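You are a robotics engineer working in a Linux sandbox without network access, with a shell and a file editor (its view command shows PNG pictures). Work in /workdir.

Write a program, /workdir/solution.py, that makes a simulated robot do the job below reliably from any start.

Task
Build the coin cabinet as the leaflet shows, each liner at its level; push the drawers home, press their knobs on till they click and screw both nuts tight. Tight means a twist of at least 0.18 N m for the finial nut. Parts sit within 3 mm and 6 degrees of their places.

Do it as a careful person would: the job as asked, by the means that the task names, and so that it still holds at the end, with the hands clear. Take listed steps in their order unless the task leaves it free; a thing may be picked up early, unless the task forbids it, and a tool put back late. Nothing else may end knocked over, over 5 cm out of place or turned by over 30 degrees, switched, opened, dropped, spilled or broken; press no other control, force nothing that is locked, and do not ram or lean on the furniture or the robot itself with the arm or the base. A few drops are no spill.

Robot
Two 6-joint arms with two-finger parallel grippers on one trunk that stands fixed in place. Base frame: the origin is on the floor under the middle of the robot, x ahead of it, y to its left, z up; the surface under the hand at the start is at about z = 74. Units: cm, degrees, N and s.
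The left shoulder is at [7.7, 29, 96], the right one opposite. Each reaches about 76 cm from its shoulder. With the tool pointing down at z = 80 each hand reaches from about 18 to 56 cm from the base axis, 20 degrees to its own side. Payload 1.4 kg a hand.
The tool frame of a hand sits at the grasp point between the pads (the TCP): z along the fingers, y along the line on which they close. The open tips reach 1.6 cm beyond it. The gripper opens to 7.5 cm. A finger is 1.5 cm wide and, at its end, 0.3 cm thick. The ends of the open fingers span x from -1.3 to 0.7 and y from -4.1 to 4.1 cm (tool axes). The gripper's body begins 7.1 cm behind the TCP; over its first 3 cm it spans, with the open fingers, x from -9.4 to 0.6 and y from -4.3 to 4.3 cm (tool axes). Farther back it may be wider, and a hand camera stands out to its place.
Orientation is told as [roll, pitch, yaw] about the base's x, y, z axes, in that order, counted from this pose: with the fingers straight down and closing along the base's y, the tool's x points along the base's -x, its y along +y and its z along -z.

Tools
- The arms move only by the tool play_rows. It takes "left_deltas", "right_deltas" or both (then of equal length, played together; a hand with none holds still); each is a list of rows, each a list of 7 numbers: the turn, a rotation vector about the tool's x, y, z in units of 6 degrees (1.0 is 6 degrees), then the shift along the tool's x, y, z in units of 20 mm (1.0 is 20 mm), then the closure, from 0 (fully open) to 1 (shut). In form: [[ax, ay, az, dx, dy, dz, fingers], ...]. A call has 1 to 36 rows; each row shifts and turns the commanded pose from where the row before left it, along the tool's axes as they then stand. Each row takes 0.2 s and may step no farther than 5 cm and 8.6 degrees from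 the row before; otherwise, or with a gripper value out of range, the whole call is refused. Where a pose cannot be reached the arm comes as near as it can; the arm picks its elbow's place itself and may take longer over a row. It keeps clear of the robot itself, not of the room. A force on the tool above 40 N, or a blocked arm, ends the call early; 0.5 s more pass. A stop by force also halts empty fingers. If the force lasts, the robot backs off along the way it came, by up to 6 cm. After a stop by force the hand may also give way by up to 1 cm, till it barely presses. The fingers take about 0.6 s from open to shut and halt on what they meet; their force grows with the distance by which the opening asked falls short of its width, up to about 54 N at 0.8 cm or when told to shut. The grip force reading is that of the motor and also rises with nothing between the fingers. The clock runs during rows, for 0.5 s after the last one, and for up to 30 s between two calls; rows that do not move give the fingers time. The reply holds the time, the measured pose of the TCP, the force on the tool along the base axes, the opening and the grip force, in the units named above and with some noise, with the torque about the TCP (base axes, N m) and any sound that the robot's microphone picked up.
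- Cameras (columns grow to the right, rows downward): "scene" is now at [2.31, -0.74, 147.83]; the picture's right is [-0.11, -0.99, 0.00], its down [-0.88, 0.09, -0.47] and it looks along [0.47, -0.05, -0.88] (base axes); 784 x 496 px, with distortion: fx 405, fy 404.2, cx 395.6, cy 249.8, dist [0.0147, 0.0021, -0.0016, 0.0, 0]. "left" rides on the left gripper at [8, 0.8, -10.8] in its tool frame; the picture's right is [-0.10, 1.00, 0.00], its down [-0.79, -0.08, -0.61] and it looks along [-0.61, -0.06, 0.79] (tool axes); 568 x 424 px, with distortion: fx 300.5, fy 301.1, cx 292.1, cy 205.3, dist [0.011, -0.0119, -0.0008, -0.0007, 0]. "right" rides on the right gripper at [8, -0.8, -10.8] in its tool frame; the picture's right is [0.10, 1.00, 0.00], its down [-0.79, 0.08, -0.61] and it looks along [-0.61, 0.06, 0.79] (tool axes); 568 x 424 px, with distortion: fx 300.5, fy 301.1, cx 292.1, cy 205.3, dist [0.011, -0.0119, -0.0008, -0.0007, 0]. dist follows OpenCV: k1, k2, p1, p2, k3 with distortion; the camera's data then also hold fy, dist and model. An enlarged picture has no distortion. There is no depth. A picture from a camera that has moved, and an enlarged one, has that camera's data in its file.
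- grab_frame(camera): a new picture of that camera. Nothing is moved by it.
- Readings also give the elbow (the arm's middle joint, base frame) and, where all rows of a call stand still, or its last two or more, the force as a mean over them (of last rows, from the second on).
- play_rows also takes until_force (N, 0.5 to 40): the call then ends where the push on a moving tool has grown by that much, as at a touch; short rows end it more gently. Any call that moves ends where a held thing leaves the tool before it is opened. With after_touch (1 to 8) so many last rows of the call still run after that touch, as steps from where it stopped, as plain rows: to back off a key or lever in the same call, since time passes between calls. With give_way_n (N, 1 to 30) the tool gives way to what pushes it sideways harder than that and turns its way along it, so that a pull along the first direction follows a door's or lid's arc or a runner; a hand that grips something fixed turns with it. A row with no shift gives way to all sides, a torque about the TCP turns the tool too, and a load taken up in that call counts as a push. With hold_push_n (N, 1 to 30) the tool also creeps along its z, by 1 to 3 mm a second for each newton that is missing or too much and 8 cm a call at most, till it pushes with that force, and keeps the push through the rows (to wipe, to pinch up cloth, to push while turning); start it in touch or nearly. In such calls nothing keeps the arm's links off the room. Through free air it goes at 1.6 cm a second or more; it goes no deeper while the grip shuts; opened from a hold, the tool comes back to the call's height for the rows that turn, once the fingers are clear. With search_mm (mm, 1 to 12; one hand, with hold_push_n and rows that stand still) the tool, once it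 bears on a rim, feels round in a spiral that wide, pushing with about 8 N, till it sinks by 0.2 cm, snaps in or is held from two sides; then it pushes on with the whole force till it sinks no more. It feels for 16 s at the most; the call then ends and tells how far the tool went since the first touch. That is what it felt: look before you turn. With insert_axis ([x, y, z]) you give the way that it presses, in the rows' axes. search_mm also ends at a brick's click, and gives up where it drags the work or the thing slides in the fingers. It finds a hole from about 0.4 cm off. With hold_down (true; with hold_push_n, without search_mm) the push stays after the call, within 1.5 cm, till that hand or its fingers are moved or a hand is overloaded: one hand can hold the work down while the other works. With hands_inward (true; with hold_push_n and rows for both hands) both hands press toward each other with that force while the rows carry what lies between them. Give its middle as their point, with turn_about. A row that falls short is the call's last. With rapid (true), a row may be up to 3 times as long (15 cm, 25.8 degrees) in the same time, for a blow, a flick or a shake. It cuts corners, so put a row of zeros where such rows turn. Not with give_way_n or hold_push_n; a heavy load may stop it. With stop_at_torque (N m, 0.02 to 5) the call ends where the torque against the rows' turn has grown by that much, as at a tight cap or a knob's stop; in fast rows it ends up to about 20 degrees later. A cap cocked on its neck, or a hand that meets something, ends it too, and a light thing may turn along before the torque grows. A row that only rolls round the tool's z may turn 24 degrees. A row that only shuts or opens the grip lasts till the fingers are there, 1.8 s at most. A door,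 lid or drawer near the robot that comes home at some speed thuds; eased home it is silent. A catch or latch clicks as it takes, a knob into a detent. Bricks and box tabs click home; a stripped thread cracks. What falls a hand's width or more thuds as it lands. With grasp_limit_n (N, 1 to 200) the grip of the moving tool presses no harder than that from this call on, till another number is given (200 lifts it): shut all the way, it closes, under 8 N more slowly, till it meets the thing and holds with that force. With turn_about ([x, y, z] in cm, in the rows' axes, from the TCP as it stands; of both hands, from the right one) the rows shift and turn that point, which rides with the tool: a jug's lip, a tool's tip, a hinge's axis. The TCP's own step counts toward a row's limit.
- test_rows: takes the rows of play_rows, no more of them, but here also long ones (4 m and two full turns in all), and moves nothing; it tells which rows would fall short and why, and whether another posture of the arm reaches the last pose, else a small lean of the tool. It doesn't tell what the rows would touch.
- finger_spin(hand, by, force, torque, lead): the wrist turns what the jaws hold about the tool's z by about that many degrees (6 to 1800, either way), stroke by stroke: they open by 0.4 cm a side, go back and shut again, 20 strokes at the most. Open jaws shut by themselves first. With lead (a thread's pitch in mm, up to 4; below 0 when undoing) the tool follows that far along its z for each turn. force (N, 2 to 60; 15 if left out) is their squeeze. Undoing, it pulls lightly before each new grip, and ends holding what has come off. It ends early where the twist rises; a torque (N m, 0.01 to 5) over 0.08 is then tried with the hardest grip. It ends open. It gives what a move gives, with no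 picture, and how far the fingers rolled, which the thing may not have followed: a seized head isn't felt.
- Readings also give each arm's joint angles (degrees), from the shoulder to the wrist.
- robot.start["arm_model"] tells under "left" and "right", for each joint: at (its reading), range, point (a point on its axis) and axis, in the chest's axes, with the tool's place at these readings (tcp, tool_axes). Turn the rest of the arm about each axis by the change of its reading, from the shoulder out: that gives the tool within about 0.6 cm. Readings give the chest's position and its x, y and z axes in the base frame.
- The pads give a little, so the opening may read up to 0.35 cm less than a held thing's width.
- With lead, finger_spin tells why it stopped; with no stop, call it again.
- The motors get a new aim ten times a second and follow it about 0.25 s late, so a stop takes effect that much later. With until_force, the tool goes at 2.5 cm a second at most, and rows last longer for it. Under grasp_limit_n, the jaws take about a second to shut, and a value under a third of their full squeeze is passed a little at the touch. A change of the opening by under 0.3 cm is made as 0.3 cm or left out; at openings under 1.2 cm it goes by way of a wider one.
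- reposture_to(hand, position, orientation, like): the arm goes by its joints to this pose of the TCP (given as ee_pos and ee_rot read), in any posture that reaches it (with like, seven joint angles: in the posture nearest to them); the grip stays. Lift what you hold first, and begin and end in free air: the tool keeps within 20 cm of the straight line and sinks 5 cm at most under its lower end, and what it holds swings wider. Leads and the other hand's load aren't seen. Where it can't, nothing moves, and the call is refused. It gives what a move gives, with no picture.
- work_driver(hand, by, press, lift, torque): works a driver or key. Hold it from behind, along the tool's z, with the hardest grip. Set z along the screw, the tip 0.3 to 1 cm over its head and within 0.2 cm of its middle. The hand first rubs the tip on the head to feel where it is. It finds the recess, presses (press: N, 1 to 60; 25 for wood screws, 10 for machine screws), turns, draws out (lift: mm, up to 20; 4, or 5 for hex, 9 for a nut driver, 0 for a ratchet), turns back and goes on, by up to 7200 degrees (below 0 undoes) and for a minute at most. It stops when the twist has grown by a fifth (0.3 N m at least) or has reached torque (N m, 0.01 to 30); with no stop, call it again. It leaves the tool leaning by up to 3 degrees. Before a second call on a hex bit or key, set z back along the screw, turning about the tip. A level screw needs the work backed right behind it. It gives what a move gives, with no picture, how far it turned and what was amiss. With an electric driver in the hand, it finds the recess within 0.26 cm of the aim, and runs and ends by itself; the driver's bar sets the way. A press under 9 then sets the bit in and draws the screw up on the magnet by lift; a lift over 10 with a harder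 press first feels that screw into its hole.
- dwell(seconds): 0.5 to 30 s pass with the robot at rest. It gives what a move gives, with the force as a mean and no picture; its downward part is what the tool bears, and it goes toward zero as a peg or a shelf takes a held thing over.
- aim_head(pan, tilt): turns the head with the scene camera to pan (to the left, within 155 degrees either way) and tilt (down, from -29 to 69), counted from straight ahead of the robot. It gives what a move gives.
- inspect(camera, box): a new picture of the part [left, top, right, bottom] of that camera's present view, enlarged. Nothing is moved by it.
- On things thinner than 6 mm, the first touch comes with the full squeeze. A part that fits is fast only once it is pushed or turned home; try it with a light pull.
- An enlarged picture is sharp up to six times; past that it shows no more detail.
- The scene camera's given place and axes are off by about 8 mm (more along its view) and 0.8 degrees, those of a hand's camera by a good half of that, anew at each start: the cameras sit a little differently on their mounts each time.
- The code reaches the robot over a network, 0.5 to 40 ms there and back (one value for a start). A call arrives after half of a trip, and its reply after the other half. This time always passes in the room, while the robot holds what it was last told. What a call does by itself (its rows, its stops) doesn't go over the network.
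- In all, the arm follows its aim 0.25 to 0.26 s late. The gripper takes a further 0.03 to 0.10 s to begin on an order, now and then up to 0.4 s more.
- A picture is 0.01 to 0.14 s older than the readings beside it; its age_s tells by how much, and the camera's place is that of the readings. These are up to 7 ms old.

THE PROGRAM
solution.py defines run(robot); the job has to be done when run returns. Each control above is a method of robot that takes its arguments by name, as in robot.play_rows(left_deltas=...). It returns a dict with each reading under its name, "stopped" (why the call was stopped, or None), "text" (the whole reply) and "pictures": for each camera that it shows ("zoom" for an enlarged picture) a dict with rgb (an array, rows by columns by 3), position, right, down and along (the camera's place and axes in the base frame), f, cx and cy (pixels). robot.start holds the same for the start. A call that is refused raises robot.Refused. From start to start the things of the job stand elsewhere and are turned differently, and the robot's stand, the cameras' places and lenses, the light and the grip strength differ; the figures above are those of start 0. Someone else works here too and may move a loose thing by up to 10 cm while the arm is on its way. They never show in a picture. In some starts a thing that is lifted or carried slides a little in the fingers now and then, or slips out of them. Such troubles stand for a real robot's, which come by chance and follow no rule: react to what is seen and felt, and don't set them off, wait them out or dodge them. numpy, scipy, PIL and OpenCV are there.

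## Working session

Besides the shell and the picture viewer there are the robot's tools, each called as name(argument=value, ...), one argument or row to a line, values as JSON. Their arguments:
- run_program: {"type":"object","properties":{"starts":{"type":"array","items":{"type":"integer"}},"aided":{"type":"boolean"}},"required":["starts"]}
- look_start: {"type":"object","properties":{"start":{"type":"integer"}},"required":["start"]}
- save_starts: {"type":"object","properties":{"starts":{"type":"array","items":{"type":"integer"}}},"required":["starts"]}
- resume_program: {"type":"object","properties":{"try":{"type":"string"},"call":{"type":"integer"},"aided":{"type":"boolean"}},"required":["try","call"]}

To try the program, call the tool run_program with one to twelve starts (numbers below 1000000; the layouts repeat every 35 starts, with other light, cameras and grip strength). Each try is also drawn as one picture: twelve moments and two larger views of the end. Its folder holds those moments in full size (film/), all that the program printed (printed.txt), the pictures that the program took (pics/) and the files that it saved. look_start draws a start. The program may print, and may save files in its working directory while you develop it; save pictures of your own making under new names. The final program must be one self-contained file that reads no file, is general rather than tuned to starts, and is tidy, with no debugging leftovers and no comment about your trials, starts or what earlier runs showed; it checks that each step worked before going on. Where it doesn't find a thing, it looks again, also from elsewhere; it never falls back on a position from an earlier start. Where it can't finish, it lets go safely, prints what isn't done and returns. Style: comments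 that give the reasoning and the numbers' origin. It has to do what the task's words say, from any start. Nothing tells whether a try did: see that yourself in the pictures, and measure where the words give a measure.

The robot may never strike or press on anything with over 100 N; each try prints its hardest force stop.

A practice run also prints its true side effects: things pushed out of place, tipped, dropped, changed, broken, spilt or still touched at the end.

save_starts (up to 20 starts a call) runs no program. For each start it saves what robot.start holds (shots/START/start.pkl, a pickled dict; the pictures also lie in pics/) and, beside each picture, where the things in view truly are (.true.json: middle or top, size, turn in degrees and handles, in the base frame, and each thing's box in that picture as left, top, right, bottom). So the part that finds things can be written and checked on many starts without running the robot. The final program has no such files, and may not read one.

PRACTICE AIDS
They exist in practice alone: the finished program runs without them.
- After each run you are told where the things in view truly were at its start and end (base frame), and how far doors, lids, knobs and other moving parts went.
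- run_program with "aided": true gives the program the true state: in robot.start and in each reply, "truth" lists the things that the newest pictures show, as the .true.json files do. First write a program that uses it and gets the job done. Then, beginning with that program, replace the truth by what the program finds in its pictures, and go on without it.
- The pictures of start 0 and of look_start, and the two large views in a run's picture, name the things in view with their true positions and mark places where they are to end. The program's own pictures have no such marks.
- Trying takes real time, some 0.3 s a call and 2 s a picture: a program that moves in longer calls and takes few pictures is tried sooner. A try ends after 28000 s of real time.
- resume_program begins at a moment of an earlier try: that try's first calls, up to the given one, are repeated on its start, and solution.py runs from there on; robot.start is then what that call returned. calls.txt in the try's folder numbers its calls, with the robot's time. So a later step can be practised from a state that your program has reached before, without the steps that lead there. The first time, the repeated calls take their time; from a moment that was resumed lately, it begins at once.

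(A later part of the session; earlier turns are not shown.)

```bash
cd /workdir; cat src/g_arm.py; sed -n 1,200p src/h_bench.py
```

```text
# ---------------------------------------------------------------------------
# Driving an arm
# ---------------------------------------------------------------------------
TIPS = ((0, 0, FINGERTIP), (0, 0, -2), (-2, 0, 0))      # points that span the pads


class Trouble(Exception):
    """Something did not go as planned; the step may be tried again."""


def finger_outline():
    """The edges of the open fingers that the hand's own camera sees against the room."""
    s = Shape()
    s.step = 0.1
    inner = [(-3.933, 0, -3), (-2.987, 0, -1.5), (-2.06, 0, 0), (-0.652, 0, 1.6), (0.519, 0, 1.6)]
    outer = [(0.519 + 0.046 * (FINGERTIP - z), y, z) for z, y in
             ((1.6, 0.203), (0.3, 0.412), (-1, 0.557), (-2.3, 0.981), (-3.6, 1.481), (-4.9, 1.949))]
    for hand, chain in itertools.product(both(1), (inner, outer)):
        points = (np.array(chain) + (0, 3.805, 0)) * (1, hand, 1)
            s.edge(a, b)
    return s


def read_pose(reply, name):
    R = Rotation.from_euler('xyz', reply[name + '_ee_rot'], degrees=True).as_matrix()
    return pose(reply[name + '_ee_pos'], R @ np.diag([-1.0, 1, -1]))


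class Arm(Limb):
    # N m for each degree by which a joint is held off its aim, from pressing on the table.
    STIFFNESS = np.array([5.0, 6.0, 5.0, 0.5, 0.32, 0.19])

    def __init__(self, robot, name, side):
        super().__init__(side)
        self.robot, self.name, self.closure = robot, name, 0.0
        self.held, self.grip, self.heard = None, None, ''
        self.tool = Body(name + ' hand')
        self.q = self.aim = posture(read_pose(robot.start, name), self.base)[0]
        self.read(robot.start)
        # The camera's true place on the hand shows in where it sees the fingers.
        picture = robot.start['pictures'][name]
        self.camera = Body(name + ' camera', None, inv(read_pose(robot.start, name)) @ camera_pose(picture),
                           spread(0.5, 0.5), self.tool)
        dark = np.clip(picture['rgb'].max(2, keepdims=True), 55, 120).repeat(3, 2)
        fit([View({**picture, 'rgb': dark}, self.camera)], [Body('fingers', finger_outline(), parent=self.tool)],
            [self.camera], [])

    def read(self, reply):
        q = posture(read_pose(reply, self.name), self.base)[0]
        kept = np.r_[np.ones(12), np.full(6, math.exp(-np.abs(q - self.q) @ JOINT_REACH / 40))]
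        self.errors = self.errors * kept
        self.doubt = self.doubt * np.outer(kept, kept) + np.diag((1 - kept ** 2) * np.r_[np.zeros(12), self.DRIFT ** 2])
        self.q, self.opening = q, reply[self.name + '_opening']
        self.force = np.array(reply.get(self.name + '_mean force', reply[self.name + '_wrist_force']))
        self.torque = np.array(reply[self.name + '_torque'])
        self.tool.T = self.forward(q)[1]

    def expect(self):
        """Make ready for a fit: how unsure the hand's pose is. Returns its slopes by the errors."""
        T = self.tool.T = self.forward(self.q)[1]
        J = np.array([gap(self.forward(self.q, self.errors + 1e-4 * e)[1], T) for e in np.eye(18)]).T / 1e-4
        self.doubt[12:, 12:] += np.diag((0.25 * self.DRIFT) ** 2)
        self.tool.cov = J @ self.doubt @ J.T
        return J

    def learn(self, J):
        """Carry the pose that a fit found for the hand over into the errors (a Kalman step)."""
        gain = self.doubt @ J.T @ np.linalg.inv(self.tool.cov)
        self.errors = self.errors + gain @ gap(self.tool.T, self.forward(self.q)[1])
        self.doubt = self.doubt - gain @ (self.tool.cov - self.tool.found_cov) @ gain.T
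        self.tool.T = self.forward(self.q)[1]

    def view(self, points=None):
        """A picture from the hand's camera, enlarged round the points if there are any."""
        if points is None:
            view = self.wide = View(self.robot.grab_frame(camera=self.name)['pictures'][self.name], self.camera)
        else:
            view = enlarged(self.robot, self.name, self.wide, points)
        solids = [corners((-9.4, -4.5, -8.5), (1.1, 4.5, -6.5))]
        for hand, pair in itertools.product(both(1), zip(FINGER, FINGER[1:])):
            solids.append([(x, hand * (self.opening / 2 + y), z) for z, lo, hi, t in pair for x in (lo, hi) for y in (0, t)])
        for solid in solids:
            view.cover(at(self.tool.T, solid))
        view.usable = cv2.erode(view.usable, np.ones((5, 5)))
        view.cover_balls(*self.other.balls())
        return view

    def rows(self, aims):
        T = skeleton(np.vstack([self.aim, aims]), self.base)[1]
        steps = [inv(A) @ B for A, B in zip(T, T[1:])]
        self.aim = np.array(aims[-1])
        return [[float(v) for v in (*np.degrees(rotvec(D)) / 6, *D[:3, 3] / 2, self.closure)] for D in steps]

    def holds(self):
        """Whether the fingers are still as far apart as the held part is wide; the pads give by up to 0.35 cm."""
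        return self.held is not None and self.opening > max(self.grip.width - 0.4, self.grip.width / 3)

    def heed(self, reply):
        """Take in the readings after a move. Returns why it was stopped, if it was."""
        self.read(reply)
        self.other.read(reply)
        self.heard += str(reply.get('heard', ''))
        if reply['stopped']:
            self.aim = self.q
        return reply['stopped']

    def play(self, aims, **options):
        """Run through the aims, one a row. A stop is trouble, unless the held part has only shifted in the fingers."""
        while len(aims):
            stopped, done = self.heed(self.robot.play_rows(**{self.name + '_deltas': self.rows(aims[:36])}, **options)), 36
            if stopped:
                row = re.search(r'row (\d+).*left the tool', stopped)
                if not (row and self.holds()):
                    raise Trouble(f'the {self.name} arm {stopped}')
                done = int(row[1])
            aims = np.vstack([self.paced([aims[done - 1]], 6), *aims[done:]]) if stopped else aims[done:]

    def twist(self, way, torque):
        """Turn through the postures, one a row, from where the hand is. Returns whether the torque grew by so much."""
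        self.aim = way[0]
        stopped = self.heed(self.robot.play_rows(**{self.name + '_deltas': self.rows(way[1:])}, stop_at_torque=torque))
        if stopped and 'torque' not in stopped:
            raise Trouble(f'the {self.name} arm {stopped}')
        return bool(stopped)

    def paced(self, way, speed, start=None):
        """Aims, one a row, that run from the present aim through the postures at speed (cm/s)."""
        way = np.vstack([self.aim if start is None else start, way])
        fine = np.vstack([way[:1]] + [np.linspace(a, b, 2 + int(np.abs(b - a).max()))[1:] for a, b in zip(way, way[1:])])
        T = skeleton(fine, self.base)[1]
        shift = np.linalg.norm(np.diff(T[:, :3, 3], axis=0), axis=1)
        angle = np.degrees(Rotation.from_matrix(T[1:, :3, :3] @ np.swapaxes(T[:-1, :3, :3], 1, 2)).magnitude())
        # A row lasts 0.2 s and may turn by 8.6 degrees. The first and last rows are shorter.
        clock = np.r_[0, np.cumsum(np.maximum(shift / (0.2 * speed), angle / min(8, speed)) + 1e-9)]
        for n in itertools.count(1):
            share = np.minimum(1, np.minimum(np.arange(1, n + 1), np.arange(n, 0, -1)) / 2.5)
            if share.sum() >= clock[-1]:
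                times = np.cumsum(share) * clock[-1] / share.sum()
                return np.array([np.interp(times, clock, joint) for joint in fine.T]).T

    def follow(self, way, speed=18):
        """Run through the postures in free air, slowing down at each so as not to cut its corner."""
        # At rest in free air a joint stays within its friction of the aim; if not, the aim is misjudged.
        if np.any(np.abs(self.aim - self.q) > (0.7, 0.9, 0.9, 1.5, 1.5, 1.5)):
            self.aim = self.q
        self.play(np.vstack([self.paced([b], speed, a) for a, b in zip([self.aim, *way], way)]))

    def relax(self):
        """Take the aim back to where the arm is, so that it presses on nothing."""
        self.play(self.paced([self.q], 6))

    def reach(self, poses):
        q, slack = self.backward(np.array(poses))
        if np.min(slack) < -1:
            raise Trouble(f'the {self.name} arm cannot reach there')
        return q

    def slide(self, T, speed=6):
        """Go straight to the pose, keeping the lag by which the arm now trails its aim."""
        self.play(self.paced(self.reach(line(self.tool.T, T)) + self.aim - self.q, speed))

    def miss(self, T, points):
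        """How far the worst of the points (in the tool's frame) lies from where T would put it."""
        return np.linalg.norm(at(T, points) - at(self.tool.T, points), axis=1).max()

    def settle(self, T, points=TIPS, within=0.07, tries=6):
        """Creep onto the pose. The joints stick and slip by a millimetre, so this takes a few goes."""
        if self.miss(T, points) > 0.5:
            self.slide(T)
        for _ in range(tries):
            if self.miss(T, points) < within:
                break
            self.play(self.paced([self.aim + 0.7 * (self.reach(T) - self.q)], 6))

    def lead(self, force, point):
        """By how much the aim has to lead for the hand to exert the force (N) at a point."""
        T, local = self.tool.T, at(inv(self.tool.T), point)
        moves = (at_many(self.forward(self.q + 1e-3 * np.eye(6))[1], local) - at(T, local)) / math.radians(1e-3)
        return moves @ force / 100 / self.STIFFNESS

    def softness(self, direction, point):
        """By how many cm the point gives way for each newton along the direction."""
        ahead = self.forward(self.q + self.lead(direction, point))[1]
        return (at(ahead @ inv(self.tool.T), point) - point) @ direction

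    def open_to(self, opening, **options):
        self.closure = float(np.clip(1 - opening / FULL_OPENING, 0, 1))
        self.play([self.aim], **options)


def at_many(T, point):
    return T[:, :3, :3] @ point + T[:, :3, 3]


def enlarged(robot, name, view, points):
    """A new picture of that part of the view in which the points lie."""
    pixels = np.clip(view.project(np.asarray(points))[0], 0, view.size)
    middle, span = (pixels.max(0) + pixels.min(0)) / 2, np.ptp(pixels, axis=0)
    # Enlarging stays sharp up to six times.
    half = view.size * np.clip((span / view.size).max() + 0.02, 1 / 6, 1) / 2
    middle = np.clip(middle, half, view.size - half)
    box = [int(c) for c in (*(middle - half), *(middle + half))]
    return View(robot.inspect(camera=name, box=box)['pictures']['zoom'], view.camera)
# ---------------------------------------------------------------------------
# The bench: what lies where, kept up to date by looking
# ---------------------------------------------------------------------------
class Part(Body):
    way_out = None      # how to draw it out of a seat in which it has stuck
    clicked = False

    def __init__(self, kind, name=None):
        super().__init__(name or kind, SHAPES[kind])
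        self.kind, self.found = kind, False

    @property
    def middle(self):
        return at(self.world, self.shape.corners.mean(0))


def lying(x, y, z, yaw):
    """The pose of a knob that lies on the level z, its pin pointing along yaw."""
    return flat_pose(x, y, z + 0.9, yaw) @ pose((0.55, 0, 0), rot(EY, -90))


def resting(shift, angle):
    """The doubt in the pose of a thing that stands flat on something."""
    return spread((shift, shift, 0.04), (0.3, 0.3, angle))


# The trays have places for these kinds: the tray, then x, y, z and turn on it.
SIDE_HOLDERS = ('left tray', [(10.0, y, TRAY_HEIGHT, yaw) for y in both(9) for yaw in both(90)])
HOLDERS = {'left side': SIDE_HOLDERS, 'right side': SIDE_HOLDERS, 'back': ('left tray', [(15.2, 0, TRAY_HEIGHT, 0)]),
           'drawer': ('left tray', [(x, y, TRAY_HEIGHT, 0) for x in (-15.5, -3.1) for y in both(7.5)]),
           'top': ('right tray', [(10.8, 7.2, TOP_REST, 0)]), 'board': ('right tray', [(15.25, -9.54, TRAY_HEIGHT, 0)])}
KNOWN, ON_TABLE = resting(0.1, 0.4), spread((0.1, 0.1, 0.005), (0.03, 0.03, 0.4))
SEEN = 0.7      # the share of its visible outline that a part must show to count as being there


class Bench:
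    def __init__(self, robot):
        self.robot = robot
        self.arms = self.left, self.right = Arm(robot, 'left', 1), Arm(robot, 'right', -1)
        self.left.other, self.right.other = self.right, self.left
        self.head, self.wide, self.order = Body('head camera', T=camera_pose(robot.start['pictures']['scene'])), None, None
        self.holders, self.homes, self.between, self.views = [], {}, None, []
        self.trays = {kind: Part(kind) for kind in ('left tray', 'right tray')}
        self.plinth, self.back, self.top, self.board = (Part(kind) for kind in ('plinth', 'back', 'top', 'board'))
        self.sides = [Part('left side'), Part('right side')]
        self.liners = {colour: Part(colour, colour + ' liner') for colour in WELL_RADII}
        self.drawers, self.knobs, self.nuts = ([Part(kind, f'{kind} {i + 1}') for i in range(n)]
                                               for kind, n in (('drawer', 4), ('knob', 4), ('nut', 2)))
        self.parts = [*self.liners.values(), self.top, self.plinth, *self.sides, self.back, *self.drawers,
                      self.board, *self.nuts, *self.knobs]
        # The table, the plate that carries the arms, and the head's mast.
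        self.fixtures = {'table': Body('table', slab((0, 120), both(100), (TABLE_Z - 10, TABLE_Z))),
                         'plate': Body('plate', slab((-25, 15.6), both(42), (84, 90.2))),
                         'mast': Body('mast', slab((-10, 7), both(9), (60, 155)))}

    def things(self, *but):
        """All that stands on the table and whose place is known."""
        return [p for p in [*self.trays.values(), *self.parts] if all(b.found and b not in but for b in p.lineage())]

    def family(self, body):
        """The body and all that is built into it or stands on it."""
        return [body] + [p for p in self.parts if p.found and body in p.lineage()[1:]]

    def obstacles(self, *but):
        return self.things(*but) + list(self.fixtures.values())

    def level_at(self, point):
        """The height of what a thing lies on at this point: a tray or the table."""
        for tray in self.trays.values():
            if tray.found and np.all(np.abs(at(inv(tray.T), point)[:2]) < tray.shape.hi[0, :2]):
                return TABLE_Z + TRAY_HEIGHT
        return TABLE_Z

    def head_view(self, points=None):
        if points is None:
            view = self.wide = View(self.robot.grab_frame(camera='scene')['pictures']['scene'], self.head)
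        else:
            view = enlarged(self.robot, 'scene', self.wide, points)
        for arm in self.arms:
            view.cover_balls(*arm.balls())
        view.cover(corners((0, -42, 90), (15.9, 42, 90.4)))
        return view

    def turn_head(self, pan, tilt):
        """What is known of how the head's camera sits on its mount holds for any turn of the head."""
        before = camera_pose(self.robot.grab_frame(camera='scene')['pictures']['scene'])
        self.robot.aim_head(pan=pan, tilt=tilt)
        after = camera_pose(self.robot.grab_frame(camera='scene')['pictures']['scene'])
        self.head.T = after @ inv(before) @ self.head.T

    def overview(self):
        """The whole table, and the part within the arms' reach in twelve enlarged pieces."""
        wide = self.head_view()
        pixels = np.clip(wide.project(corners((17, -56, 75), (72, 58, 88)))[0], 0, wide.size)
        columns, rows = (np.linspace(lo, hi, n + 1) for lo, hi, n in zip(pixels.min(0), pixels.max(0), (4, 3)))
        return Overview([wide] + [self.head_view(wide.on_level(corners(lo, hi), TABLE_Z)) for lo, hi in (
            ((columns[i], rows[j]), (columns[i + 1], rows[j + 1])) for i in range(4) for j in range(3))])

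    def spot(self, part, starts, overview, doubt=(0.4, 4), enough=SEEN):
        """Fit the part from each of the poses and keep the best fit, if it is good enough."""
        others, family, best, before = self.things(part), self.family(part), None, part.T
        for T in starts:
            part.T, part.cov = T, resting(*doubt)
            outline = at(T, part.shape.corners)
            if len({self.level_at(corner) for corner in outline}) > 1:
                # It may lean on a tray's edge.
                part.cov = spread((doubt[0], doubt[0], 0.35), (2, 2, doubt[1]))
            views = sorted(overview.views[1:] or overview.views, key=lambda v: -v.shows(v.project(outline)[0]).sum())
            views = overview.views[:1] if part in self.trays.values() else views[:2]
            share, count = support(fit(views, family, [part], others + family), family)
            crowded = any(np.linalg.norm(p.middle - part.middle) < 1.4 + 3 * (p.kind == part.kind == 'drawer') for p in others)
            log('   spot', part.name, part.T[:3, 3], round(yaw_of(part.T)), round(share, 2), count, crowded)  #DBG
            if share > enough and count >= 12 and not crowded and overview.coloured(part):
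                # Each sample that finds no edge outweighs three that do.
                merit = count * (1 - 3 * (1 - share) / share)
                if best is None or merit > best[0]:
                    best = (merit, part.T)
                    part.share = share  #DBG
        part.found = best is not None
        part.T, part.cov = best[1] if best else before, part.cov * 0.1 + KNOWN
        return part.found

    def search(self, part, overview):
        """Look for a flat or upright part: first in its holder, then anywhere."""
        near = None
        if part.kind in HOLDERS and self.trays[HOLDERS[part.kind][0]].found:
            tray, places = HOLDERS[part.kind]
            starts = [self.trays[tray].T @ flat_pose(*place) for place in places]
            # The drawers are alike and are numbered as they lie; the sides' holders are compared.
            groups = [[T] for T in starts] if part.kind == 'drawer' else [starts]
            if any(self.spot(part, group, overview, (0.15, 1.5)) for group in groups):
                return True
            near = (starts[0][:3, 3], 32)
        yaws = np.arange(0, 360 if part.kind in ('top', 'drawer') else 180, 5)
        for count in (4, 12):
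            starts = []
            for T in overview.guesses(part.kind, TABLE_Z + 0.4, yaws, count, near):
                # The guess lies right in the picture; slide it along its ray onto what it stands on.
                face = at(T, FACES[part.kind][0] * EZ)
                rise = self.level_at(at(T, part.shape.corners.mean(0))) - T[2, 3]
                starts.append(shifted(T, (face - overview.eye) * rise / (face - overview.eye)[2]))
            if part.kind in ('left side', 'right side', 'board'):
                starts += [T @ flat_pose(0, 0, 0, 180) for T in starts]
            if self.spot(part, starts, overview):
                return True
        return False

    def search_brass(self, overview):
        """Explain the patches of brass by the nuts and knobs that are still missing."""
        level = TABLE_Z + 1.6
        mask = overview.brass(level, [p for p in self.things() if p not in self.trays.values()])
        holders = [self.trays['right tray'].T @ pose((x, y, TRAY_HEIGHT + 0.68)) for x, y in KNOB_HOLDERS]
        while missing := [p for p in self.nuts + self.knobs if not p.found]:
            _, most, _, (j, i) = cv2.minMaxLoc(cv2.GaussianBlur(mask, (0, 0), 7))
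            if most < 0.45:
                return
            ray = np.r_[MAP_CORNER + np.array([i, j]) * MAP_STEP, level] - overview.eye
            foot = self.level_at(overview.eye + ray)
            x, y, _ = overview.eye + ray * (foot + 1.0 - overview.eye[2]) / ray[2]
            options = [('nut', flat_pose(x, y, foot, 0))] + [('knob', lying(x, y, foot, yaw)) for yaw in range(0, 360, 15)]
            options += [('knob', T) for T in holders if math.hypot(T[0, 3] - x, T[1, 3] - y) < 0.8]
            ranked = []
            for kind, T in options:
                probe = Body(kind, SHAPES[kind], T)
                # Where a holder explains the patch about as well, the knob stands in it.
                ranked.append((overview.explain(mask, level, probe) + 0.04 * (kind == 'knob' and T[2, 2] > 0.9), probe))
            ranked.sort(key=lambda entry: -entry[0])
            best, probe = ranked[0]
            log('  brass', round(x, 1), round(y, 1), [(p.name, '%.2f' % a, p.T[:3, 2].round(1)) for a, p in ranked[:3]])  #DBG
            part = next((p for p in missing if p.kind == probe.name), None)
            starts = [p.T for agreement, p in ranked[:5] if p.name == probe.name and agreement > best - 0.04]
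            if part and best > 0.55 and self.spot(part, starts, overview, (0.05, 4), 0.4):
                patch = overview.silhouette(part, level, np.zeros(2), MAP_SIZE)
                mask[cv2.dilate(patch, np.ones((5, 5))) > 0] = 0
            else:
                cv2.circle(mask, (j, i), 10, 0, -1)

    def calibrate(self, views, seen):
        """The parts' known sizes and levels tell the true height and tilt of the head's camera."""
        self.head.cov = spread((0.01, 0.01, 1.2), (0.8, 0.8, 0.01))
        for part in seen:
            part.cov = part.cov + spread((1.5, 1.5, 0), (0, 0, 1))
        fit(views, seen, [self.head] + seen, seen, [])
        self.head.cov = spread(0.15, 0.1)
        for part in seen:
            part.cov = KNOWN
        log('calibrated', gap(self.head.T, self.head_given) * (1, 1, 1, 57, 57, 57))  #DBG

    def find_trays(self, overview):
        """The trays, which have to be known first. The liners and the top show where the right one is."""
        kit = [*self.liners.values(), self.top]
        for part in kit:
            foot = TABLE_Z + (TOP_REST if part is self.top else TRAY_HEIGHT)
            part.T = overview.guesses(part.kind, foot, np.arange(0, 360 if part is self.top else 180, 5), 1)[0]
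            part.cov = spread((0.3, 0.3, 0.3), (0.5, 0.5, 2))
        for views in (overview.views[:1], overview.views[1:]):
            self.calibrate(views, kit)
        overview = Overview(overview.views)
        near = (np.mean([p.middle for p in kit], 0), 15)
        for tray in reversed(self.trays.values()):
```

```bash
cd /workdir; sed -n 201,400p src/h_bench.py; cat src/i_grips.py
```

```text
            self.spot(tray, overview.guesses(tray.kind, TABLE_Z, np.arange(-4, 5), 6, near), overview, (0.4, 1), 0.35)
            # The left tray stands level with the right one.
            near = (at(tray.T, (0, 56.5, 0)), 3)
        for tray in self.trays.values():
            self.holders.append(Body('holders', Shape(), parent=tray))
            for lo, hi in zip(tray.shape.lo[1:], tray.shape.hi[1:]):
                self.holders[-1].shape.solid(*zip(lo, hi))
        return overview

    def note_trays(self):
        """Remember where the trays belong. The wall is 34.5 cm to the right of the right one's middle;
        it gets 2.5 cm more, since the wrist is bulkier sideways than its balls."""
        self.homes = {tray: tray.T for tray in self.trays.values()}
        left, right = self.homes.values()
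        self.between = nudged(left, gap(right, left) / 2)
        self.fixtures['wall'] = Body('wall', slab(both(70), (-60, -32), (0, 100)), right)

    def read_leaflet(self, overview):
        quad = sheet_corners(overview.views[0], overview.table)
        if quad is None:
            return
        right, left = overview.views[0].on_level(quad[2:], TABLE_Z)
        across = unit(left - right)
        T = pose((left + right) / 2, np.c_[np.cross(across, EZ), across, EZ] @ rot(EY, SHEET_LEAN))
        self.fixtures['leaflet'] = Body('leaflet', slab((-0.8, 8), both(SHEET[0] / 2 + 1), (0, SHEET[1] + 1)), T)
        points = overview.eye + 80 * overview.views[0].rays(quad)
        view = self.head_view(points)
        self.order = liner_order(view, view.project(points)[0])

    def faces_front(self, part, plate, view):
        """Whether brass shows at this point of the part's front; None if that face is out of sight."""
        point, eye = at(part.world, [plate]), view.camera.world[:3, 3]
        pixel = view.project(point)[0]
        if unit(eye - point[0]) @ part.world[:3, 0] > -0.12 or hidden(point, eye, self.things(part))[0] or not view.shows(pixel)[0]:
            return None
        spots = view.project(at(part.world, plate + np.linspace(-1.8, 1.8, 19)[:, None] * EY))[0]
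        # Mahogany is much redder than it is green; brass is not.
        return np.median(log_colour(view.sample(view.rgb, spots))[..., 0]) < 0.52

    def orient_plinth(self):
        """Turn the plinth's frame so that its brass plate is in front. Returns whether that could be seen."""
        view = self.head_view(at(self.plinth.T, corners((-7, -9, 0), (7, 9, 2))))
        for _ in range(2):
            brass = self.faces_front(self.plinth, np.array([-6.68, 0, 0.86]), view)
            if not brass:
                self.plinth.T = self.plinth.T @ flat_pose(0, 0, 0, 180)
            if brass is not None:
                return True
        return False

    def in_sight(self, part, view):
        """Whether most of the part's upper side is in the picture, and behind no arm and no other thing."""
        lo, hi = (f(at(part.world, part.shape.corners), 0) for f in (np.min, np.max))
        points = lo + (hi - lo) * [(x, y, 1) for x in (0.2, 0.5, 0.8) for y in (0.2, 0.5, 0.8)]
        return np.mean(view.shows(view.project(points)[0]) & ~hidden(points, view.camera.world[:3, 3], self.things(part))) > 0.7

    def survey(self, overview):
        """Check that the loose parts are where they were last seen, and search for those that are not."""
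        first = not all(tray.found for tray in self.trays.values())
        if first:
            self.head_given = self.head.T.copy()  #DBG
            overview = self.find_trays(overview)
        if self.order is None:
            self.read_leaflet(overview)
        for part in self.parts:
            if part.found and part.parent is None and self.in_sight(part, overview.views[0]):
                if not self.spot(part, [part.T], overview, (0.2, 2), 0.55):
                    self.spot(part, [part.T], overview, (1.2, 8))
        for part in self.parts:
            if not part.found and part.kind in FACES:
                self.search(part, overview)
        if first:
            self.calibrate(overview.views[1:], self.things())
            self.note_trays()
            overview = Overview(overview.views)
        self.search_brass(overview)

    def look(self, arms, focus, head=None, close=None):
        """Measure the bodies in focus, a dict of their doubts, and the hands' poses with them.

        head and close are points round which the head's and the hands' cameras add an enlarged picture.
        Returns whether all the bodies were seen about where they were expected.
        """
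        self.views = []
        for arm in arms:
            self.views += [arm.view()] + ([] if close is None else [arm.view(close)])
        if head is not None:
            self.views.append(self.head_view(head))
        return self.measure(arms, focus)

    def measure(self, arms, focus, enough=0.5):
        """Lay the shapes over the last pictures one by one, then make one scene of what was matched."""
        dump(self, arms, self.views, focus)  #DBG
        things, middle = self.things(), at(arms[0].tool.T, (-3, 0, 3)) if arms else self.plinth.middle
        # The things around steady the hands' poses. What is built into something else moves with it.
        around = [p for p in things if p not in focus and not isinstance(p.shape, Turned)
                  and all(arm in arms or arm.tool not in p.lineage() for arm in self.arms)
                  and any(v.shows(v.project(at(p.world, p.shape.corners))[0]).any() for v in self.views)]
        around.sort(key=lambda p: box_distance(at(inv(p.world), [middle]), *(b[None] for b in p.shape.bounds))[0, 0])
        seen, tools = list(focus) + around[:7], [arm.tool for arm in arms]
        free = list(dict.fromkeys([*tools, *focus, *(p.lineage()[-1] for p in seen), self.head]))
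        slopes = [arm.expect() for arm in arms]
        doubts = {body: body.cov for body in focus}
        for body, doubt in focus.items():
            body.cov = doubt
        start, tries = [b.T for b in free], []
        standing = [p for p in seen if p.lineage()[-1] not in tools]
        # A tray's outline is faint and the plinth's is often hidden, so what stands on them counts with them.
        groups = [seen] + [self.family(b) if b is self.plinth or b in self.trays.values() else [b] for b in focus]
        # A search can take one edge of a thin part for the other, so it has to prove itself against none.
        for views, wide in ((self.views, True), (self.views, False), (self.views[::-1], True)):
            set_poses(free, start)
            traces = []
            for view in views:
                eye = view.camera.lineage()[-1]
                searches = [(standing, [eye])] + [([p for p in seen if b in p.lineage()], [
                    b] + [t for t in tools if t is not eye and t in b.lineage()]) for b in focus]
                for t in fit([view], seen, free, things, searches * wide):
                    t.commit()
                    traces.append(t)
            refine(traces, free, start, (40, 15, 6, 3, 2, 2))
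            tries.append((np.array([support(traces, group)[0] for group in groups]), [b.T for b in free]))
            if tries[-1][0].min() > 0.87:
                break
        set_poses(free, max(tries, key=lambda entry: np.log(entry[0] + 0.05).sum())[1])
        traces = fit(self.views, seen, free, things, [], start)
        good = all(share > enough and count >= 12 for share, count in (support(traces, group) for group in groups))
        log(' look', snap(self.views, seen, things), good, [round(float(e[0].mean()), 2) for e in tries], *[f'{a.name} {gap(a.tool.T, T) * (1, 1, 1, 57, 57, 57)}' for a, T in zip(arms, start)], *[f'\n      {b.name} {gap(b.T, start[free.index(b)]) * (1, 1, 1, 57, 57, 57)} ' + ' '.join('%.2f/%d' % support([t for t in traces if t.view is v], [b]) for v in self.views) for b in focus], '|', *['%d' % (100 * support(traces, [p])[0]) for p in around[:7]])  #DBG
        for body, doubt in doubts.items():
            body.cov = doubt if not good else ON_TABLE if body is self.plinth else KNOWN
        if good:
            for arm, J in zip(arms, slopes):
                arm.learn(J)
        else:
            set_poses(free, start)
        return good
# ---------------------------------------------------------------------------
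# Ways to hold each part, and the choice of arm, grip and, if need be, a place to change grip
# ---------------------------------------------------------------------------
SPARE = 0.4         # the least gap between an opened finger and the part
PANELS = {'left side': 1.2, 'right side': 1.2, 'back': 3.0, 'board': 1.8}    # cm that clear their holders


class Grip:
    """The tool's pose in a part's frame, the width between the fingers, and how much it is disliked.

    back is how far the hand draws back along its fingers to be well clear of the part. A grip that is
    not firm will do to move a part, but not to fit it.
    """

    def __init__(self, T, width, cost, back=2.8, firm=True):
        self.T, self.width, self.cost, self.back, self.firm = T, width, cost, back, firm


def drawn_back(T, distance):
    """One tool pose or many, drawn back along the fingers."""
    return shifted(T, -np.asarray(distance)[..., None] * T[..., :3, 2])


def pinches(tips, across, tilts, width, cost=0.0, down=-EZ, firm=True):
    """Grips that close along across and reach down to one of the tips, leaning by the tilts."""
    grips = []
    for tip, tilt, y in itertools.product(tips, tilts, (across, -across)):
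        z = rot(across, tilt) @ down
        # A leaning finger reaches the tip with its lower corner, 0.72 cm from its middle.
        end = tip + 0.72 * np.clip(tilt / 30, -1, 1) * np.cross(across, z)
        T = pose(end - FINGERTIP * z, np.c_[np.cross(y, z), y, z])
        grips.append(Grip(T, width, cost + 0.3 * (tilt / 60) ** 2, firm=firm))
    return grips


def grip_table():
    leans, fine = range(-75, 76, 15), range(-60, 61, 5)
    # A side is held above its upper rail, the drawer's front above the liner.
    side = pinches([(x, 0, 9.5) for x in (-3.5, -1, 2)], EY, leans, 1.32)
    liner = pinches([(0, 0, 0.85)], EX, leans[1:-1], 0.42)
    table = {
        'left side': side, 'right side': side,
        'back': pinches([(0, y, 9.6) for y in (-3, -1.5, 0, 1.5, 3)], EX, fine, 0.5),
        'drawer': [g for y in (-3.7, -2, 0, 2, 3.7) for g in pinches([(0.395, y, 1.15)], EX, leans[1:-1], 0.79, 0.03 * abs(y))]
        + pinches([(9.33, 0, 0.6)], EX, leans[2:-2], 0.48, 0.8)
        + pinches([(x, y, 0.6) for x in (4, 7) for y in both(5.475)], EY, leans[2:-2], 0.51, 0.8),
        'top': pinches([(-0.83, 0, 1.45)], EX, leans[1:-1], 3.86) + pinches([(-0.83, 0, 1.45)], EY, leans[1:-1], 5.92, 0.1),
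        'board': pinches([(0, y, 2.3) for y in (-2.5, 0, 2.5)], EX, fine, 0.6),
        # At the end of its reach the hand lies so flat that its camera leaves only the nut's upper part to hold.
        'nut': pinches([(0, 0, 0.35)], EY, (-45, -30, 0, 30, 45), NUT_WIDTH)
        + pinches([(-0.3, 0, 0.75)], EY, (49, 53), NUT_WIDTH, 1, firm=False),
        # A knob is taken from the side at which it may lie uppermost.
        # One that lies in a tight place may be taken barely below its middle, or by its two ends.
        'knob': pinches([(-0.62, 0, 1.25)], EY, (-15, 0, 15), 1.8, down=-EX)
        + pinches([(-0.62, 0, 1.5)], EY, (-55, -50, -45, -40, -35, -25), 1.8, down=-EX)
        + pinches([(-0.15, 0, 1.0)], EY, (-30, -15, 0, 15, 30), 1.8, 1.5, -EX, False)
        + pinches([(x, 0, 0.55) for x in (-0.62, -0.15)], EZ, (0,), 2.5, 2, -EX, False),
        **dict.fromkeys(WELL_RADII, liner)}
    backs = np.arange(2.8, 7, 0.5)
    for kind, grips in table.items():
        def room(grip, opening, distances):
            balls = hand_balls(opening)
            T = np.array([drawn_back(grip.T, d) for d in distances])
            return clearance(placed(balls, T), balls[:, 3], [Body(kind, SHAPES[kind])])

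        # Drop the grips for which the hand would run into the part itself, or takes long to get clear of it.
        table[kind] = []
        for grip in grips:
            clear = room(grip, 0, backs) > 0.7
            if clear.any() and (kind in ('nut', 'knob') or room(grip, grip.width + 2 * SPARE, (0, 1, 2)).min() > 0.1):
                grip.back = backs[clear.argmax()]
                table[kind].append(grip)
    return table


def hooks(kind):
    """Grips that reach forward over the top edge of an upright panel, to pull it along by."""
    lo, hi = SHAPES[kind].bounds
    grips = []
    for y, tilt, lean, roll, facing in itertools.product(
            (-2.5, 0, 2.5), (15, 25, 35), (-40, -20, 0, 20, 40), both(90), (0, 180)):
        R = rot(EZ, facing) @ rot(EY, 180 - tilt) @ rot(EZ, roll) @ rot(EY, lean)
        # The pads meet the panel with their tips on one face and at its top edge on the other.
        width = (hi[0] - lo[0]) / math.cos(math.radians(tilt)) + 1.5 * math.sin(math.radians(tilt))
        grips.append(Grip(pose((0, y, hi[2] - 0.8) - 0.8 * R[:, 2], R), width, tilt / 30 + abs(lean) / 60 + abs(y) / 8))
    return grips


def pokes():
    """Ways to touch a face that looks along -x with the shut fingers' tips, in the frame of the point touched."""
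    grips = []
    for dip, heading, roll in itertools.product(range(15, 91, 15), range(-45, 46, 15), range(0, 360, 90)):
        R = rot(EZ, heading) @ rot(EY, 90 + dip) @ rot(EZ, roll)
        tips = corners((-0.8, -0.3, FINGERTIP), (0.65, 0.3, FINGERTIP)) @ R.T
        foremost = tips[tips[:, 0] > tips[:, 0].max() - 0.01].mean(0)
        # The hand's camera should be in front of the face, to see it.
        blind = R[0] @ (8, 0, -10.8) - foremost[0] > -2
        grips.append(Grip(pose(-foremost, R), 0, abs(heading) / 40 + 0.3 * (roll % 180 > 0) + 2 * blind))
    return grips


def spinners():
    """Grips for turning a nut. The grasp point lies beside the wrist's axis, so a small lean keeps the wrist
    more still. The nut lies well inside the pads, since at their straight edge it would be squeezed out."""
    return [pinches([(0, 0, 0.35)], EY, (tilt,), NUT_WIDTH)[0].T @ pose((0.35, 0, 0)) for tilt in (-8, 0, -16, 8)]


def twins(kind):
    """The turns about its own z after which a part of this kind looks the same."""
    count = 24 if kind in ('nut', 'knob') else 2 if kind == 'back' or kind in WELL_RADII else 1
    return [flat_pose(0, 0, 0, 360 * i / count) for i in range(count)]


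class Stop:
    """A pose in which a part is taken or left, the way out of it (cm, base axes), and its cost.

    twin is the turn of the part that it stands for; short, at a seat, is how far from home the part is left.
    """

    def __init__(self, T, out, cost=0.0, twin=None, short=None):
        self.T, self.out, self.cost, self.twin, self.short = T, np.asarray(out, float), cost, twin, short


def ease(arm, stops, grips, bodies=None, most=300, wary=False):
    """How well the arm can serve each stop with each grip: 0 at best, -inf if not at all.

    Without bodies only the joints are judged. With them, the most promising pairs are also checked
    for room: on the way in with the part, and on the way out with opened fingers. The other arm
    is taken to make way, unless wary.
    """
    T = np.array([s.T for s in stops])[:, None] @ np.array([g.T for g in grips])
    out = np.array([s.out for s in stops])[:, None]
    back = np.array([g.back for g in grips])
    keys = [drawn_back(T, back * k) for k in (0, 0.5, 1)] + [shifted(T, out * k) for k in (0.3, 0.65, 1)]
    q, slack = arm.backward(np.stack(keys, 2))
    slack = np.where(np.abs(np.diff(q[:, :, [2, 1, 0, 3, 4, 5]], axis=2)).max((2, 3)) < 45, slack.min(2), -1)
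    score = np.where(slack > 1.5, -3 * np.exp(-slack / 5), -np.inf) - np.array([s.cost for s in stops])[:, None]
    score[np.outer([s.short is not None for s in stops], [not g.firm for g in grips])] = -np.inf
    if bodies is None:
        return score
    # Each grip's best stops come first.
    order = np.argsort((np.argsort(np.argsort(-score, 0), 0) - 0.1 * score).ravel())[:most]
    pairs = np.array(np.unravel_index(order[np.isfinite(score.ravel()[order])], score.shape)).T
    checked = np.full(score.shape, -np.inf)
    widths = np.array([g.width for g in grips])
    for width in set(widths[pairs[:, 1]]):
        i, j = pairs[widths[pairs[:, 1]] == width].T
        room = arm.room(q[i, j].reshape(-1, 6), bodies, width + 2 * SPARE, wary=wary).reshape(-1, 6).min(1)
        checked[i, j] = np.where(room > 0.05, score[i, j] - 2 * np.exp(-room / 0.25), -np.inf)
    return checked


def pick_stops(part):
    out = PANELS.get(part.kind, 2.0) * EZ if part.way_out is None else part.way_out
    return [Stop(part.world @ S, out, twin=S) for S in twins(part.kind)]


def best_grip(arms, stops, grips, bodies, wary=False):
    """The arm and the grip that serve all of the stops best."""
    score = np.array([ease(arm, stops, grips, bodies, 600, wary).sum(0) - [g.cost for g in grips] for arm in arms])
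    if not np.isfinite(score.max()):
        raise Trouble('no hand reaches there')
    k, j = np.unravel_index(score.argmax(), score.shape)
    log('GRIP', arms[k].name, score.max(), grips[j].T[:3, 3], 'z', grips[j].T[:3, 2], 'x', grips[j].T[:3, 0])  #DBG
    return arms[k], grips[j]


class Move:
    """One carry: the arm, the grip, and the stops at its two ends."""

    def __init__(self, arm, grip, start, end, score):
        self.arm, self.grip, self.start, self.end, self.score = arm, grip, start, end, score


def best_move(arms, grips, starts, ends, bodies, spots):
    """The best carry from one of the starts to one of the ends, or the first of two by way of a spot.

    The bodies are in the way; spots() lists free places on the table.
    """
    dislike = np.array([g.cost for g in grips])
    take = {arm: ease(arm, starts, grips, bodies) - dislike for arm in arms}
    leave = {arm: ease(arm, ends, grips, bodies) for arm in arms}
    moves = []
    for arm in arms:
        total = take[arm].max(0) + leave[arm].max(0)
        j = total.argmax()
        moves.append(Move(arm, grips[j], starts[take[arm][:, j].argmax()], ends[leave[arm][:, j].argmax()], total[j]))
    # A change of grip costs about as much as a joint right at its limit.
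    detour = 3.0
    if max(m.score for m in moves) < -detour - 1 and (places := spots()):
        def totals(stops, obstacles):
            """Per stop the score of the best pair of carries, and the arm and grip of the first."""
            first, second = np.full((2, len(stops), len(arms), len(grips)), -np.inf)
            for k, arm in enumerate(arms):
                before, after = take[arm].max(0), leave[arm].max(0) - dislike
                used = np.flatnonzero(np.isfinite(np.maximum(before, after)))
                if len(used):
                    there = ease(arm, stops, [grips[j] for j in used], obstacles, 500)
                    first[:, k, used], second[:, k, used] = before[used] + there, after[used] + there
            first, second = first.reshape(len(stops), -1), second.reshape(len(stops), -1)
            return first.max(1) + second.max(1) - detour, first.argmax(1)

        rough = totals(places, None)[0]
        ranked = [places[i] for i in np.argsort(-rough) if np.isfinite(rough[i])]
        for batch in [ranked[:24]] + [ranked[24 + k::max(8, len(ranked) // 24)] for k in range(8)]:
            if batch:
                total, first = totals(batch, bodies)
                i = total.argmax()
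                k, j = divmod(first[i], len(grips))
                moves.append(Move(arms[k], grips[j], starts[take[arms[k]][:, j].argmax()], batch[i], total[i]))
                if total[i] > -detour - 2.5:
                    break
    move = max(moves, key=lambda m: m.score)
    return move if np.isfinite(move.score) else None
```

```bash
cd /workdir; sed -n 1,290p src/j_hands.py
```

```text
# ---------------------------------------------------------------------------
# Handling: taking a part, carrying it, feeding it into its seat and letting go
# ---------------------------------------------------------------------------
PARK = np.array([10.0, -30, 95, 80, 0, 0])     # the hand is high, close in and out of the head's view
NUDGED = spread((0.15, 0.15, 0.005), (0.03, 0.03, 0.7))      # the doubt in a thing that may have been touched
# The pads fix a held part's place across the fingers; it may slide and swivel between them.
IN_HAND, SLID = spread((0.25, 0.08, 0.25), (0.7, 2.5, 0.7)), spread((0.9, 0.1, 0.9), (1, 10, 1))


class Seat:
    """Where a part goes, and how.

    where() gives its pose from what was last seen of the hosts, a dict of their doubts. It comes in
    against out, a direction in that pose's frame, and meets something that has to fit at each
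    of the gates (cm from home). It is let go at one of the shorts (cm from home), after it has
    been lowered by sink.
    """

    def __init__(self, where, hosts=None, gates=(), out=EZ, shorts=(0,), air=1.0, sink=0.0):
        self.where, self.hosts, self.gates, self.out, self.shorts = where, hosts or {}, gates, out, shorts
        self.hover, self.sink = max(gates, default=0.3) + air, sink

    def pose(self, depth, twin):
        return self.where() @ pose(depth * self.out) @ twin

    def depth(self, part):
        return at(inv(self.where()), part.world[:3, 3]) @ self.out

    def outward(self):
        return self.where()[:3, :3] @ self.out

    def stops(self, kind):
        return [Stop(self.pose(short, S), self.outward() * (self.hover - short), 0.15 * short, S, short)
                for S in twins(kind) for short in self.shorts]

    def rest(self, depth, twin=np.eye(4)):
        """The pose in which a part that is let go at this depth comes to rest."""
        return shifted(self.pose(depth, twin), -self.sink * EZ)

    def off(self, part, short=0):
        """How far the worst corner of the part lies from its place; for a round part, the worst end."""
        points = part.shape.corners * ((0, 0, 1) if isinstance(part.shape, Turned) else 1)
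        places = [at(self.rest(short, S), points) for S in twins(part.kind)]
        return np.linalg.norm(places - at(part.world, points), axis=2).max(1).min()

    def takes(self, part):
        """Whether the part was seen in its place. If so, its height and tilt are the seat's from now on."""
        depth = np.clip(self.depth(part), 0, max(self.shorts) and max(self.shorts) + 0.5)
        if self.off(part, depth) > (0.6 if self.gates else 1.5):
            return False
        T = min((self.rest(depth, S) for S in twins(part.kind)), key=lambda T: apart(T, part.world)[1])
        part.move_to(nudged(T, gap(part.world, T) * (1, 1, 0, 0, 0, 1)))
        return True


class Hands(Bench):
    def __init__(self, robot):
        super().__init__(robot)
        self.grips = grip_table()

    def travel(self, arm, goal, must=True):
        """Go to the posture through free air. Returns whether there was a way."""
        cargo = upright = None
        if arm.held:
            cargo = np.vstack([skin(p, arm.tool.T) for p in self.parts if arm.tool in p.lineage()])
            upright = arm.held.T[:3, 2] if arm.held.kind == 'drawer' else None
        way = arm.route(goal, self.obstacles(arm.tool), arm.opening, cargo, upright)
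        if way is None and must:
            raise Trouble(f'the {arm.name} arm has no free way')
        if way is None:
            return False
        arm.follow(way[1:], 12 if arm.held else 18)
        log('travel', arm.name, len(way) - 1, 'legs to', arm.tool.T[:3, 3], goal.round(), 'lag', arm.aim - arm.q)  #DBG
        return True

    def park(self, arm):
        goal = PARK * (arm.side, 1, 1, 1, 1, 1)
        if np.abs(arm.q - goal).max() > 4:
            self.travel(arm, goal)

    def get_bearings(self, arm, tray):
        """The readings are some degrees off; views of the tray from well above it show by how much."""
        for yaw, lean in ((0, 0), (-50 * arm.side, 20)):
            R = rot(EZ, yaw) @ rot(EY, 180 + 10 - lean)
            self.travel(arm, arm.reach(pose((min(tray.T[0, 3] - 6, 38), np.clip(tray.T[1, 3], -34, 34), 97), R)))
            if not self.look([arm], {}):
                raise Trouble(f'the {arm.name} hand does not recognise its tray')
        log('errors', arm.errors[:6] * (1, 1, 1, 57, 57, 57), arm.errors[6:])  #DBG

    def best_opening(self, arm, part, T, grip):
        """The opening that leaves the fingers most room as they come to the pose T or leave it."""
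        q, width = arm.reach([drawn_back(T, d) for d in spaced(0, grip.back, 1)]), grip.width
        bodies = self.obstacles(part) if isinstance(part.shape, Turned) else self.obstacles()
        spares = np.minimum([SPARE, 0.55, 0.7, 0.9], (FULL_OPENING - width) / 2)
        room = [min(arm.room(q, bodies, width + 2 * s, wary=False).min(), s) + 0.1 * s for s in spares]
        return width + 2 * spares[np.argmax(room)]

    def see_loose(self, arm, part):
        """Measure a part that lies before the hand."""
        around = at(part.world, corners(part.shape.bounds[0] - 1, part.shape.bounds[1] + 1))
        close = around if isinstance(part.shape, Turned) else None
        return self.look([arm], {part: spread((0.3, 0.3, 0.05), (0.5, 0.5, 2.5))}, around, close)

    def close_on(self, arm, part, grip, hold, force=200):
        """Bring the fingers round the part, by sight, and shut them. hold() is the hand's pose for that."""
        def short(distance):
            return drawn_back(hold(), distance)

        opening = self.best_opening(arm, part, hold(), grip)
        arm.open_to(opening)
        self.travel(arm, arm.reach(short(grip.back)))
        for _ in range(3):
            if not self.see_loose(arm, part):
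                raise Trouble(f'the {part.name} is not where it was')
            far = arm.miss(short(grip.back), TIPS) > 0.8
            arm.settle(short(grip.back), within=0.2, tries=2)
            if not far:
                break
        arm.slide(short(0.4))
        arm.settle(hold(), within=0.1, tries=4)
        log(' at grip, miss', gap(arm.tool.T, hold()) * (1, 1, 1, 57, 57, 57), 'opening %.2f' % opening)  #DBG
        self.pinch(arm, part, grip, force)

    def pinch(self, arm, part, grip, force):
        opening = arm.opening
        arm.open_to(0, grasp_limit_n=force)
        log(' closed', arm.opening)  #DBG
        if not max(grip.width - (0.4 if force == 200 else 1), grip.width / 3) < arm.opening < grip.width + 0.3:
            arm.open_to(opening)
            arm.slide(drawn_back(arm.tool.T, grip.back))
            raise Trouble(f'the fingers missed the {part.name}')

    def take(self, part, move):
        arm, grip, stop = move.arm, move.grip, move.start
        part.T = part.T @ stop.twin
        log('TAKE', part.name, arm.name, 'score %.1f' % move.score, 'tcp', grip.T[:3, 3], 'z', grip.T[:3, 2], 'x', grip.T[:3, 0], 'to', move.end.T[:3, 3], round(yaw_of(move.end.T)))  #DBG
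        self.park(arm.other)
        self.close_on(arm, part, grip, lambda: part.world @ grip.T)
        part.attach(arm.tool)
        arm.held, arm.grip, part.way_out = part, grip, None
        # The pads have squared the part up; only its place along them and its swivel stay as they were.
        off = part.T @ grip.T
        part.T = pose(off[:3, 3] * (1, 0, 1), rot(EY, math.degrees(rotvec(off)[1]))) @ inv(grip.T)
        arm.slide(shifted(arm.tool.T, stop.out + 0.3 * EZ), 4)
        self.check_grip(arm)

    def play_both(self, aims):
        """Run both arms through as many aims. Returns why they were stopped, if they were."""
        for i in range(0, len(aims[0]), 36):
            rows = {arm.name + '_deltas': arm.rows(own[i:i + 36]) for arm, own in zip(self.arms, aims)}
            if stopped := self.left.heed(self.robot.play_rows(**rows)):
                self.right.aim = self.right.q
                return stopped
        return None

    def carry_plinth(self, goal, height):
        """Lift the plinth by both rods, since it would swing round one, and set it down at the goal.

        The hands hold the rods at the height and keep their bearing; the rods roll between the pads.
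        """
        plinth, lift = self.plinth, 3.5 * EZ
        midway = nudged(plinth.T, gap(goal, plinth.T) / 2)
        holds = []
        for arm in self.arms:
            rod = (0, arm.side * math.copysign(ROD_Y, midway[1, 1]), height)
            grips = [Grip(pose(R=rot(EZ, -arm.side * heading) @ rot(EY, 90 + dip)), 0.5, 0, 3.3)
                     for heading in range(10, 81, 10) for dip in (15, 30, 45)]
            stops = [Stop(pose(at(T, rod)), lift) for T in (plinth.T, midway, goal)]
            grip = best_grip([arm], stops, grips, self.obstacles(plinth))[1]
            holds.append(lambda T, rod=rod, grip=grip: pose(at(T, rod)) @ grip.T)
            self.close_on(arm, plinth, grip, lambda: holds[-1](plinth.T))
        lags = np.zeros((2, 3))
        for way in ([plinth.T, shifted(plinth.T, lift), shifted(goal, lift)], [shifted(goal, lift), shifted(goal, -0.5 * EZ)]):
            way = [T for A, B in zip(way, way[1:]) for T in line(A, B, 0.9)]
            stopped = self.play_both([arm.reach([shifted(hold(T), lag * min(1, (i + 1) / 3)) for i, T in enumerate(way)])
                                      for arm, hold, lag in zip(self.arms, holds, lags)])
            if stopped:
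                break
            # The load pulls the hands off their aims; that is made up for on the way down.
            lags[:, :2] = np.mean([(hold(way[-1]) - arm.tool.T)[:2, 3] for arm, hold in zip(self.arms, holds)], 0)
        log(' carried', *[gap(a.tool.T, h(goal)) * (1, 1, 1, 57, 57, 57) for a, h in zip(self.arms, holds)], [a.opening for a in self.arms])  #DBG
        # Where the hands have got to tells where the plinth is, also if they were stopped on the way.
        left, right = (arm.tool.T[:3, 3] for arm in self.arms)
        along = (left - right) * np.sign(midway[1, 1])
        plinth.T = flat_pose(*(left + right)[:2] / 2, TABLE_Z, math.degrees(math.atan2(-along[0], along[1])))
        for arm in self.arms:
            if stopped:
                arm.slide(shifted(arm.tool.T, (TABLE_Z + height - arm.tool.T[2, 3]) * EZ), 3)
            arm.relax()
        for arm in self.arms:
            arm.open_to(3)
            arm.slide(drawn_back(arm.tool.T, 4))
        if not self.look(self.arms, {plinth: 9 * NUDGED}, at(plinth.T, plinth.shape.corners)):
            raise Trouble('the plinth is not seen where it was set down')

    def check_grip(self, arm):
        if not arm.holds():
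            part, arm.held = arm.held, None
            part.attach(None)
            part.found = False
            raise Trouble(f'the {part.name} has slipped out of the {arm.name} hand')

    def spots(self, part, barred=()):
        """Free, level places between and on the trays where the part can wait, clear of the barred bodies."""
        frame, stops, lo, hi = self.between, [], *part.shape.bounds
        period = 180 if len(twins(part.kind)) == 2 else 360
        for x, y in itertools.product(np.arange(-16, 17, 4), np.arange(-56, 41, 4)):
            point = at(frame, (x, y, 0))
            level = self.level_at(point)
            for yaw in range(0, 360 if part.kind != 'nut' else 181, 30):
                T = lying(*point[:2], level, yaw) if part.kind == 'knob' else \
                    flat_pose(*point[:2], level, yaw) @ pose(-(lo + hi) / 2 * (1, 1, 0))
                outline = at(T, corners(lo - 0.7, hi + 0.7))
                if all(self.level_at(c) == level for c in outline[::2]) and at(inv(frame), outline)[:, 0].min() > -20.5:
                    stops.append(Stop(T, 1.5 * EZ, 0.01 * abs(y), np.eye(4)))
        balls = skin(part, part.world)
        others = [b for b in self.obstacles(part) if b not in (self.fixtures['table'], *self.trays.values())]
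        room = clearance(placed(balls, np.array([s.T for s in stops])), balls[:, 3], others + self.holders + list(barred))
        return [s for s, r in zip(stops, room) if r > 1.0]

    def set_aside(self, part, spots):
        move = self.plan(part, spots, list) if spots else None
        if move is None:
            raise Trouble(f'there is no place to set the {part.name} aside')
        self.take(part, move)
        self.set_down(move.arm, move.end)

    def best_stop(self, arm, stops):
        """The stop that the arm serves best with the grip that it has, or None."""
        score = ease(arm, stops, [Grip(inv(arm.held.T), arm.grip.width, 0, arm.grip.back)], self.obstacles(arm.tool))[:, 0]
        return stops[score.argmax()] if np.isfinite(score.max()) else None

    def plan(self, part, ends, spots):
        return best_move(self.arms, self.grips[part.kind], pick_stops(part), ends, self.obstacles(part), spots)

    def set_down(self, arm, spot):
        self.put(arm, Seat(lambda: spot.T, out=spot.T[2, :3]), Stop(spot.T, spot.out, twin=spot.twin, short=0), None)

    def fetch(self, part, seat):
        """Get the part into a hand that can take it to the seat. Returns that arm and its stop there."""
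        for _ in range(3):
            arm, spot = next((a for a in self.arms if a.held is part), None), None
            ends = seat.stops(part.kind)
            if arm is None:
                move = self.plan(part, ends, lambda: self.spots(part))
                if move is None:
                    raise Trouble(f'no hand can bring the {part.name} to its place')
                self.take(part, move)
                arm, spot = move.arm, None if move.end in ends else move.end
            if spot is None:
                end = self.best_stop(arm, seat.stops(part.kind))
                if end is not None:
                    return arm, end
                spot = self.best_stop(arm, self.spots(part))
                if spot is None:
                    raise Trouble(f'there is no place to change the grip on the {part.name}')
            self.set_down(arm, spot)
        raise Trouble(f'no grip on the {part.name} suits its place')

    def watch(self, arm, point, subjects=(), postures=(), distances=(7, 11, 16)):
        """Bring the free hand's camera to where it sees the point from another side than the head does.

        The subjects should show round the point, and the other arm needs room at each of its postures.
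        """
        turns = [rot(EZ, azimuth) @ rot(EY, 90 + dip) @ rot(EZ, roll)
                 for azimuth in range(-120, 121, 15) for dip in (10, 30, 50, 70) for roll in range(0, 360, 45)]
        # These places in the tool's frame show in the free half of the picture, well beyond the fingertips.
        T = np.array([pose(point, R) @ pose((0.45 * (d - 7), 0, -d)) for R in turns for d in distances])
        q, slack = arm.backward(T)
        eyes = at_many(T, arm.camera.T[:3, 3])
        sine = np.linalg.norm(np.cross(unit(point - eyes), unit(point - self.head.T[:3, 3])), axis=1)
        score = sine - 0.02 * np.linalg.norm(point - eyes, axis=1) - 0.0005 * np.abs(q - arm.q).sum(1)
        order = [k for k in np.argsort(-score) if slack[k] > 8 and sine[k] > 0.5][:400]
        worker, here = arm.other, arm.other.q
        for worker.q in [*postures, here]:
            worker.tool.T = worker.forward(worker.q)[1]
            order = [k for k, room in zip(order, arm.room(q[order], self.obstacles(), FULL_OPENING)) if room > 1.25] if order else []
        centres, radii = worker.balls()
        marks = [at(s.world, s.shape.outline(at(inv(s.world), self.head.T[:3, 3]))[0]) for s in subjects]
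        marks = [m[np.argsort(np.linalg.norm(m - point, axis=1))[:300:6]] for m in marks]

        def shown(eye, points):
            rays = unit(points - eye)
            along = np.clip((centres - eye) @ rays.T, 0, np.linalg.norm(points - eye, axis=1))
            cut = (np.linalg.norm(eye + along[..., None] * rays - centres[:, None], axis=2) < radii[:, None]).any(0)
            return np.mean(~cut & ~hidden(points, eye, self.things()))

        order = sorted(order[:90], key=lambda k: -score[k] - 0.4 * sum(math.log(shown(eyes[k], m) + 0.02) for m in marks))
        arm.open_to(FULL_OPENING)
        for k in order[:3]:
```

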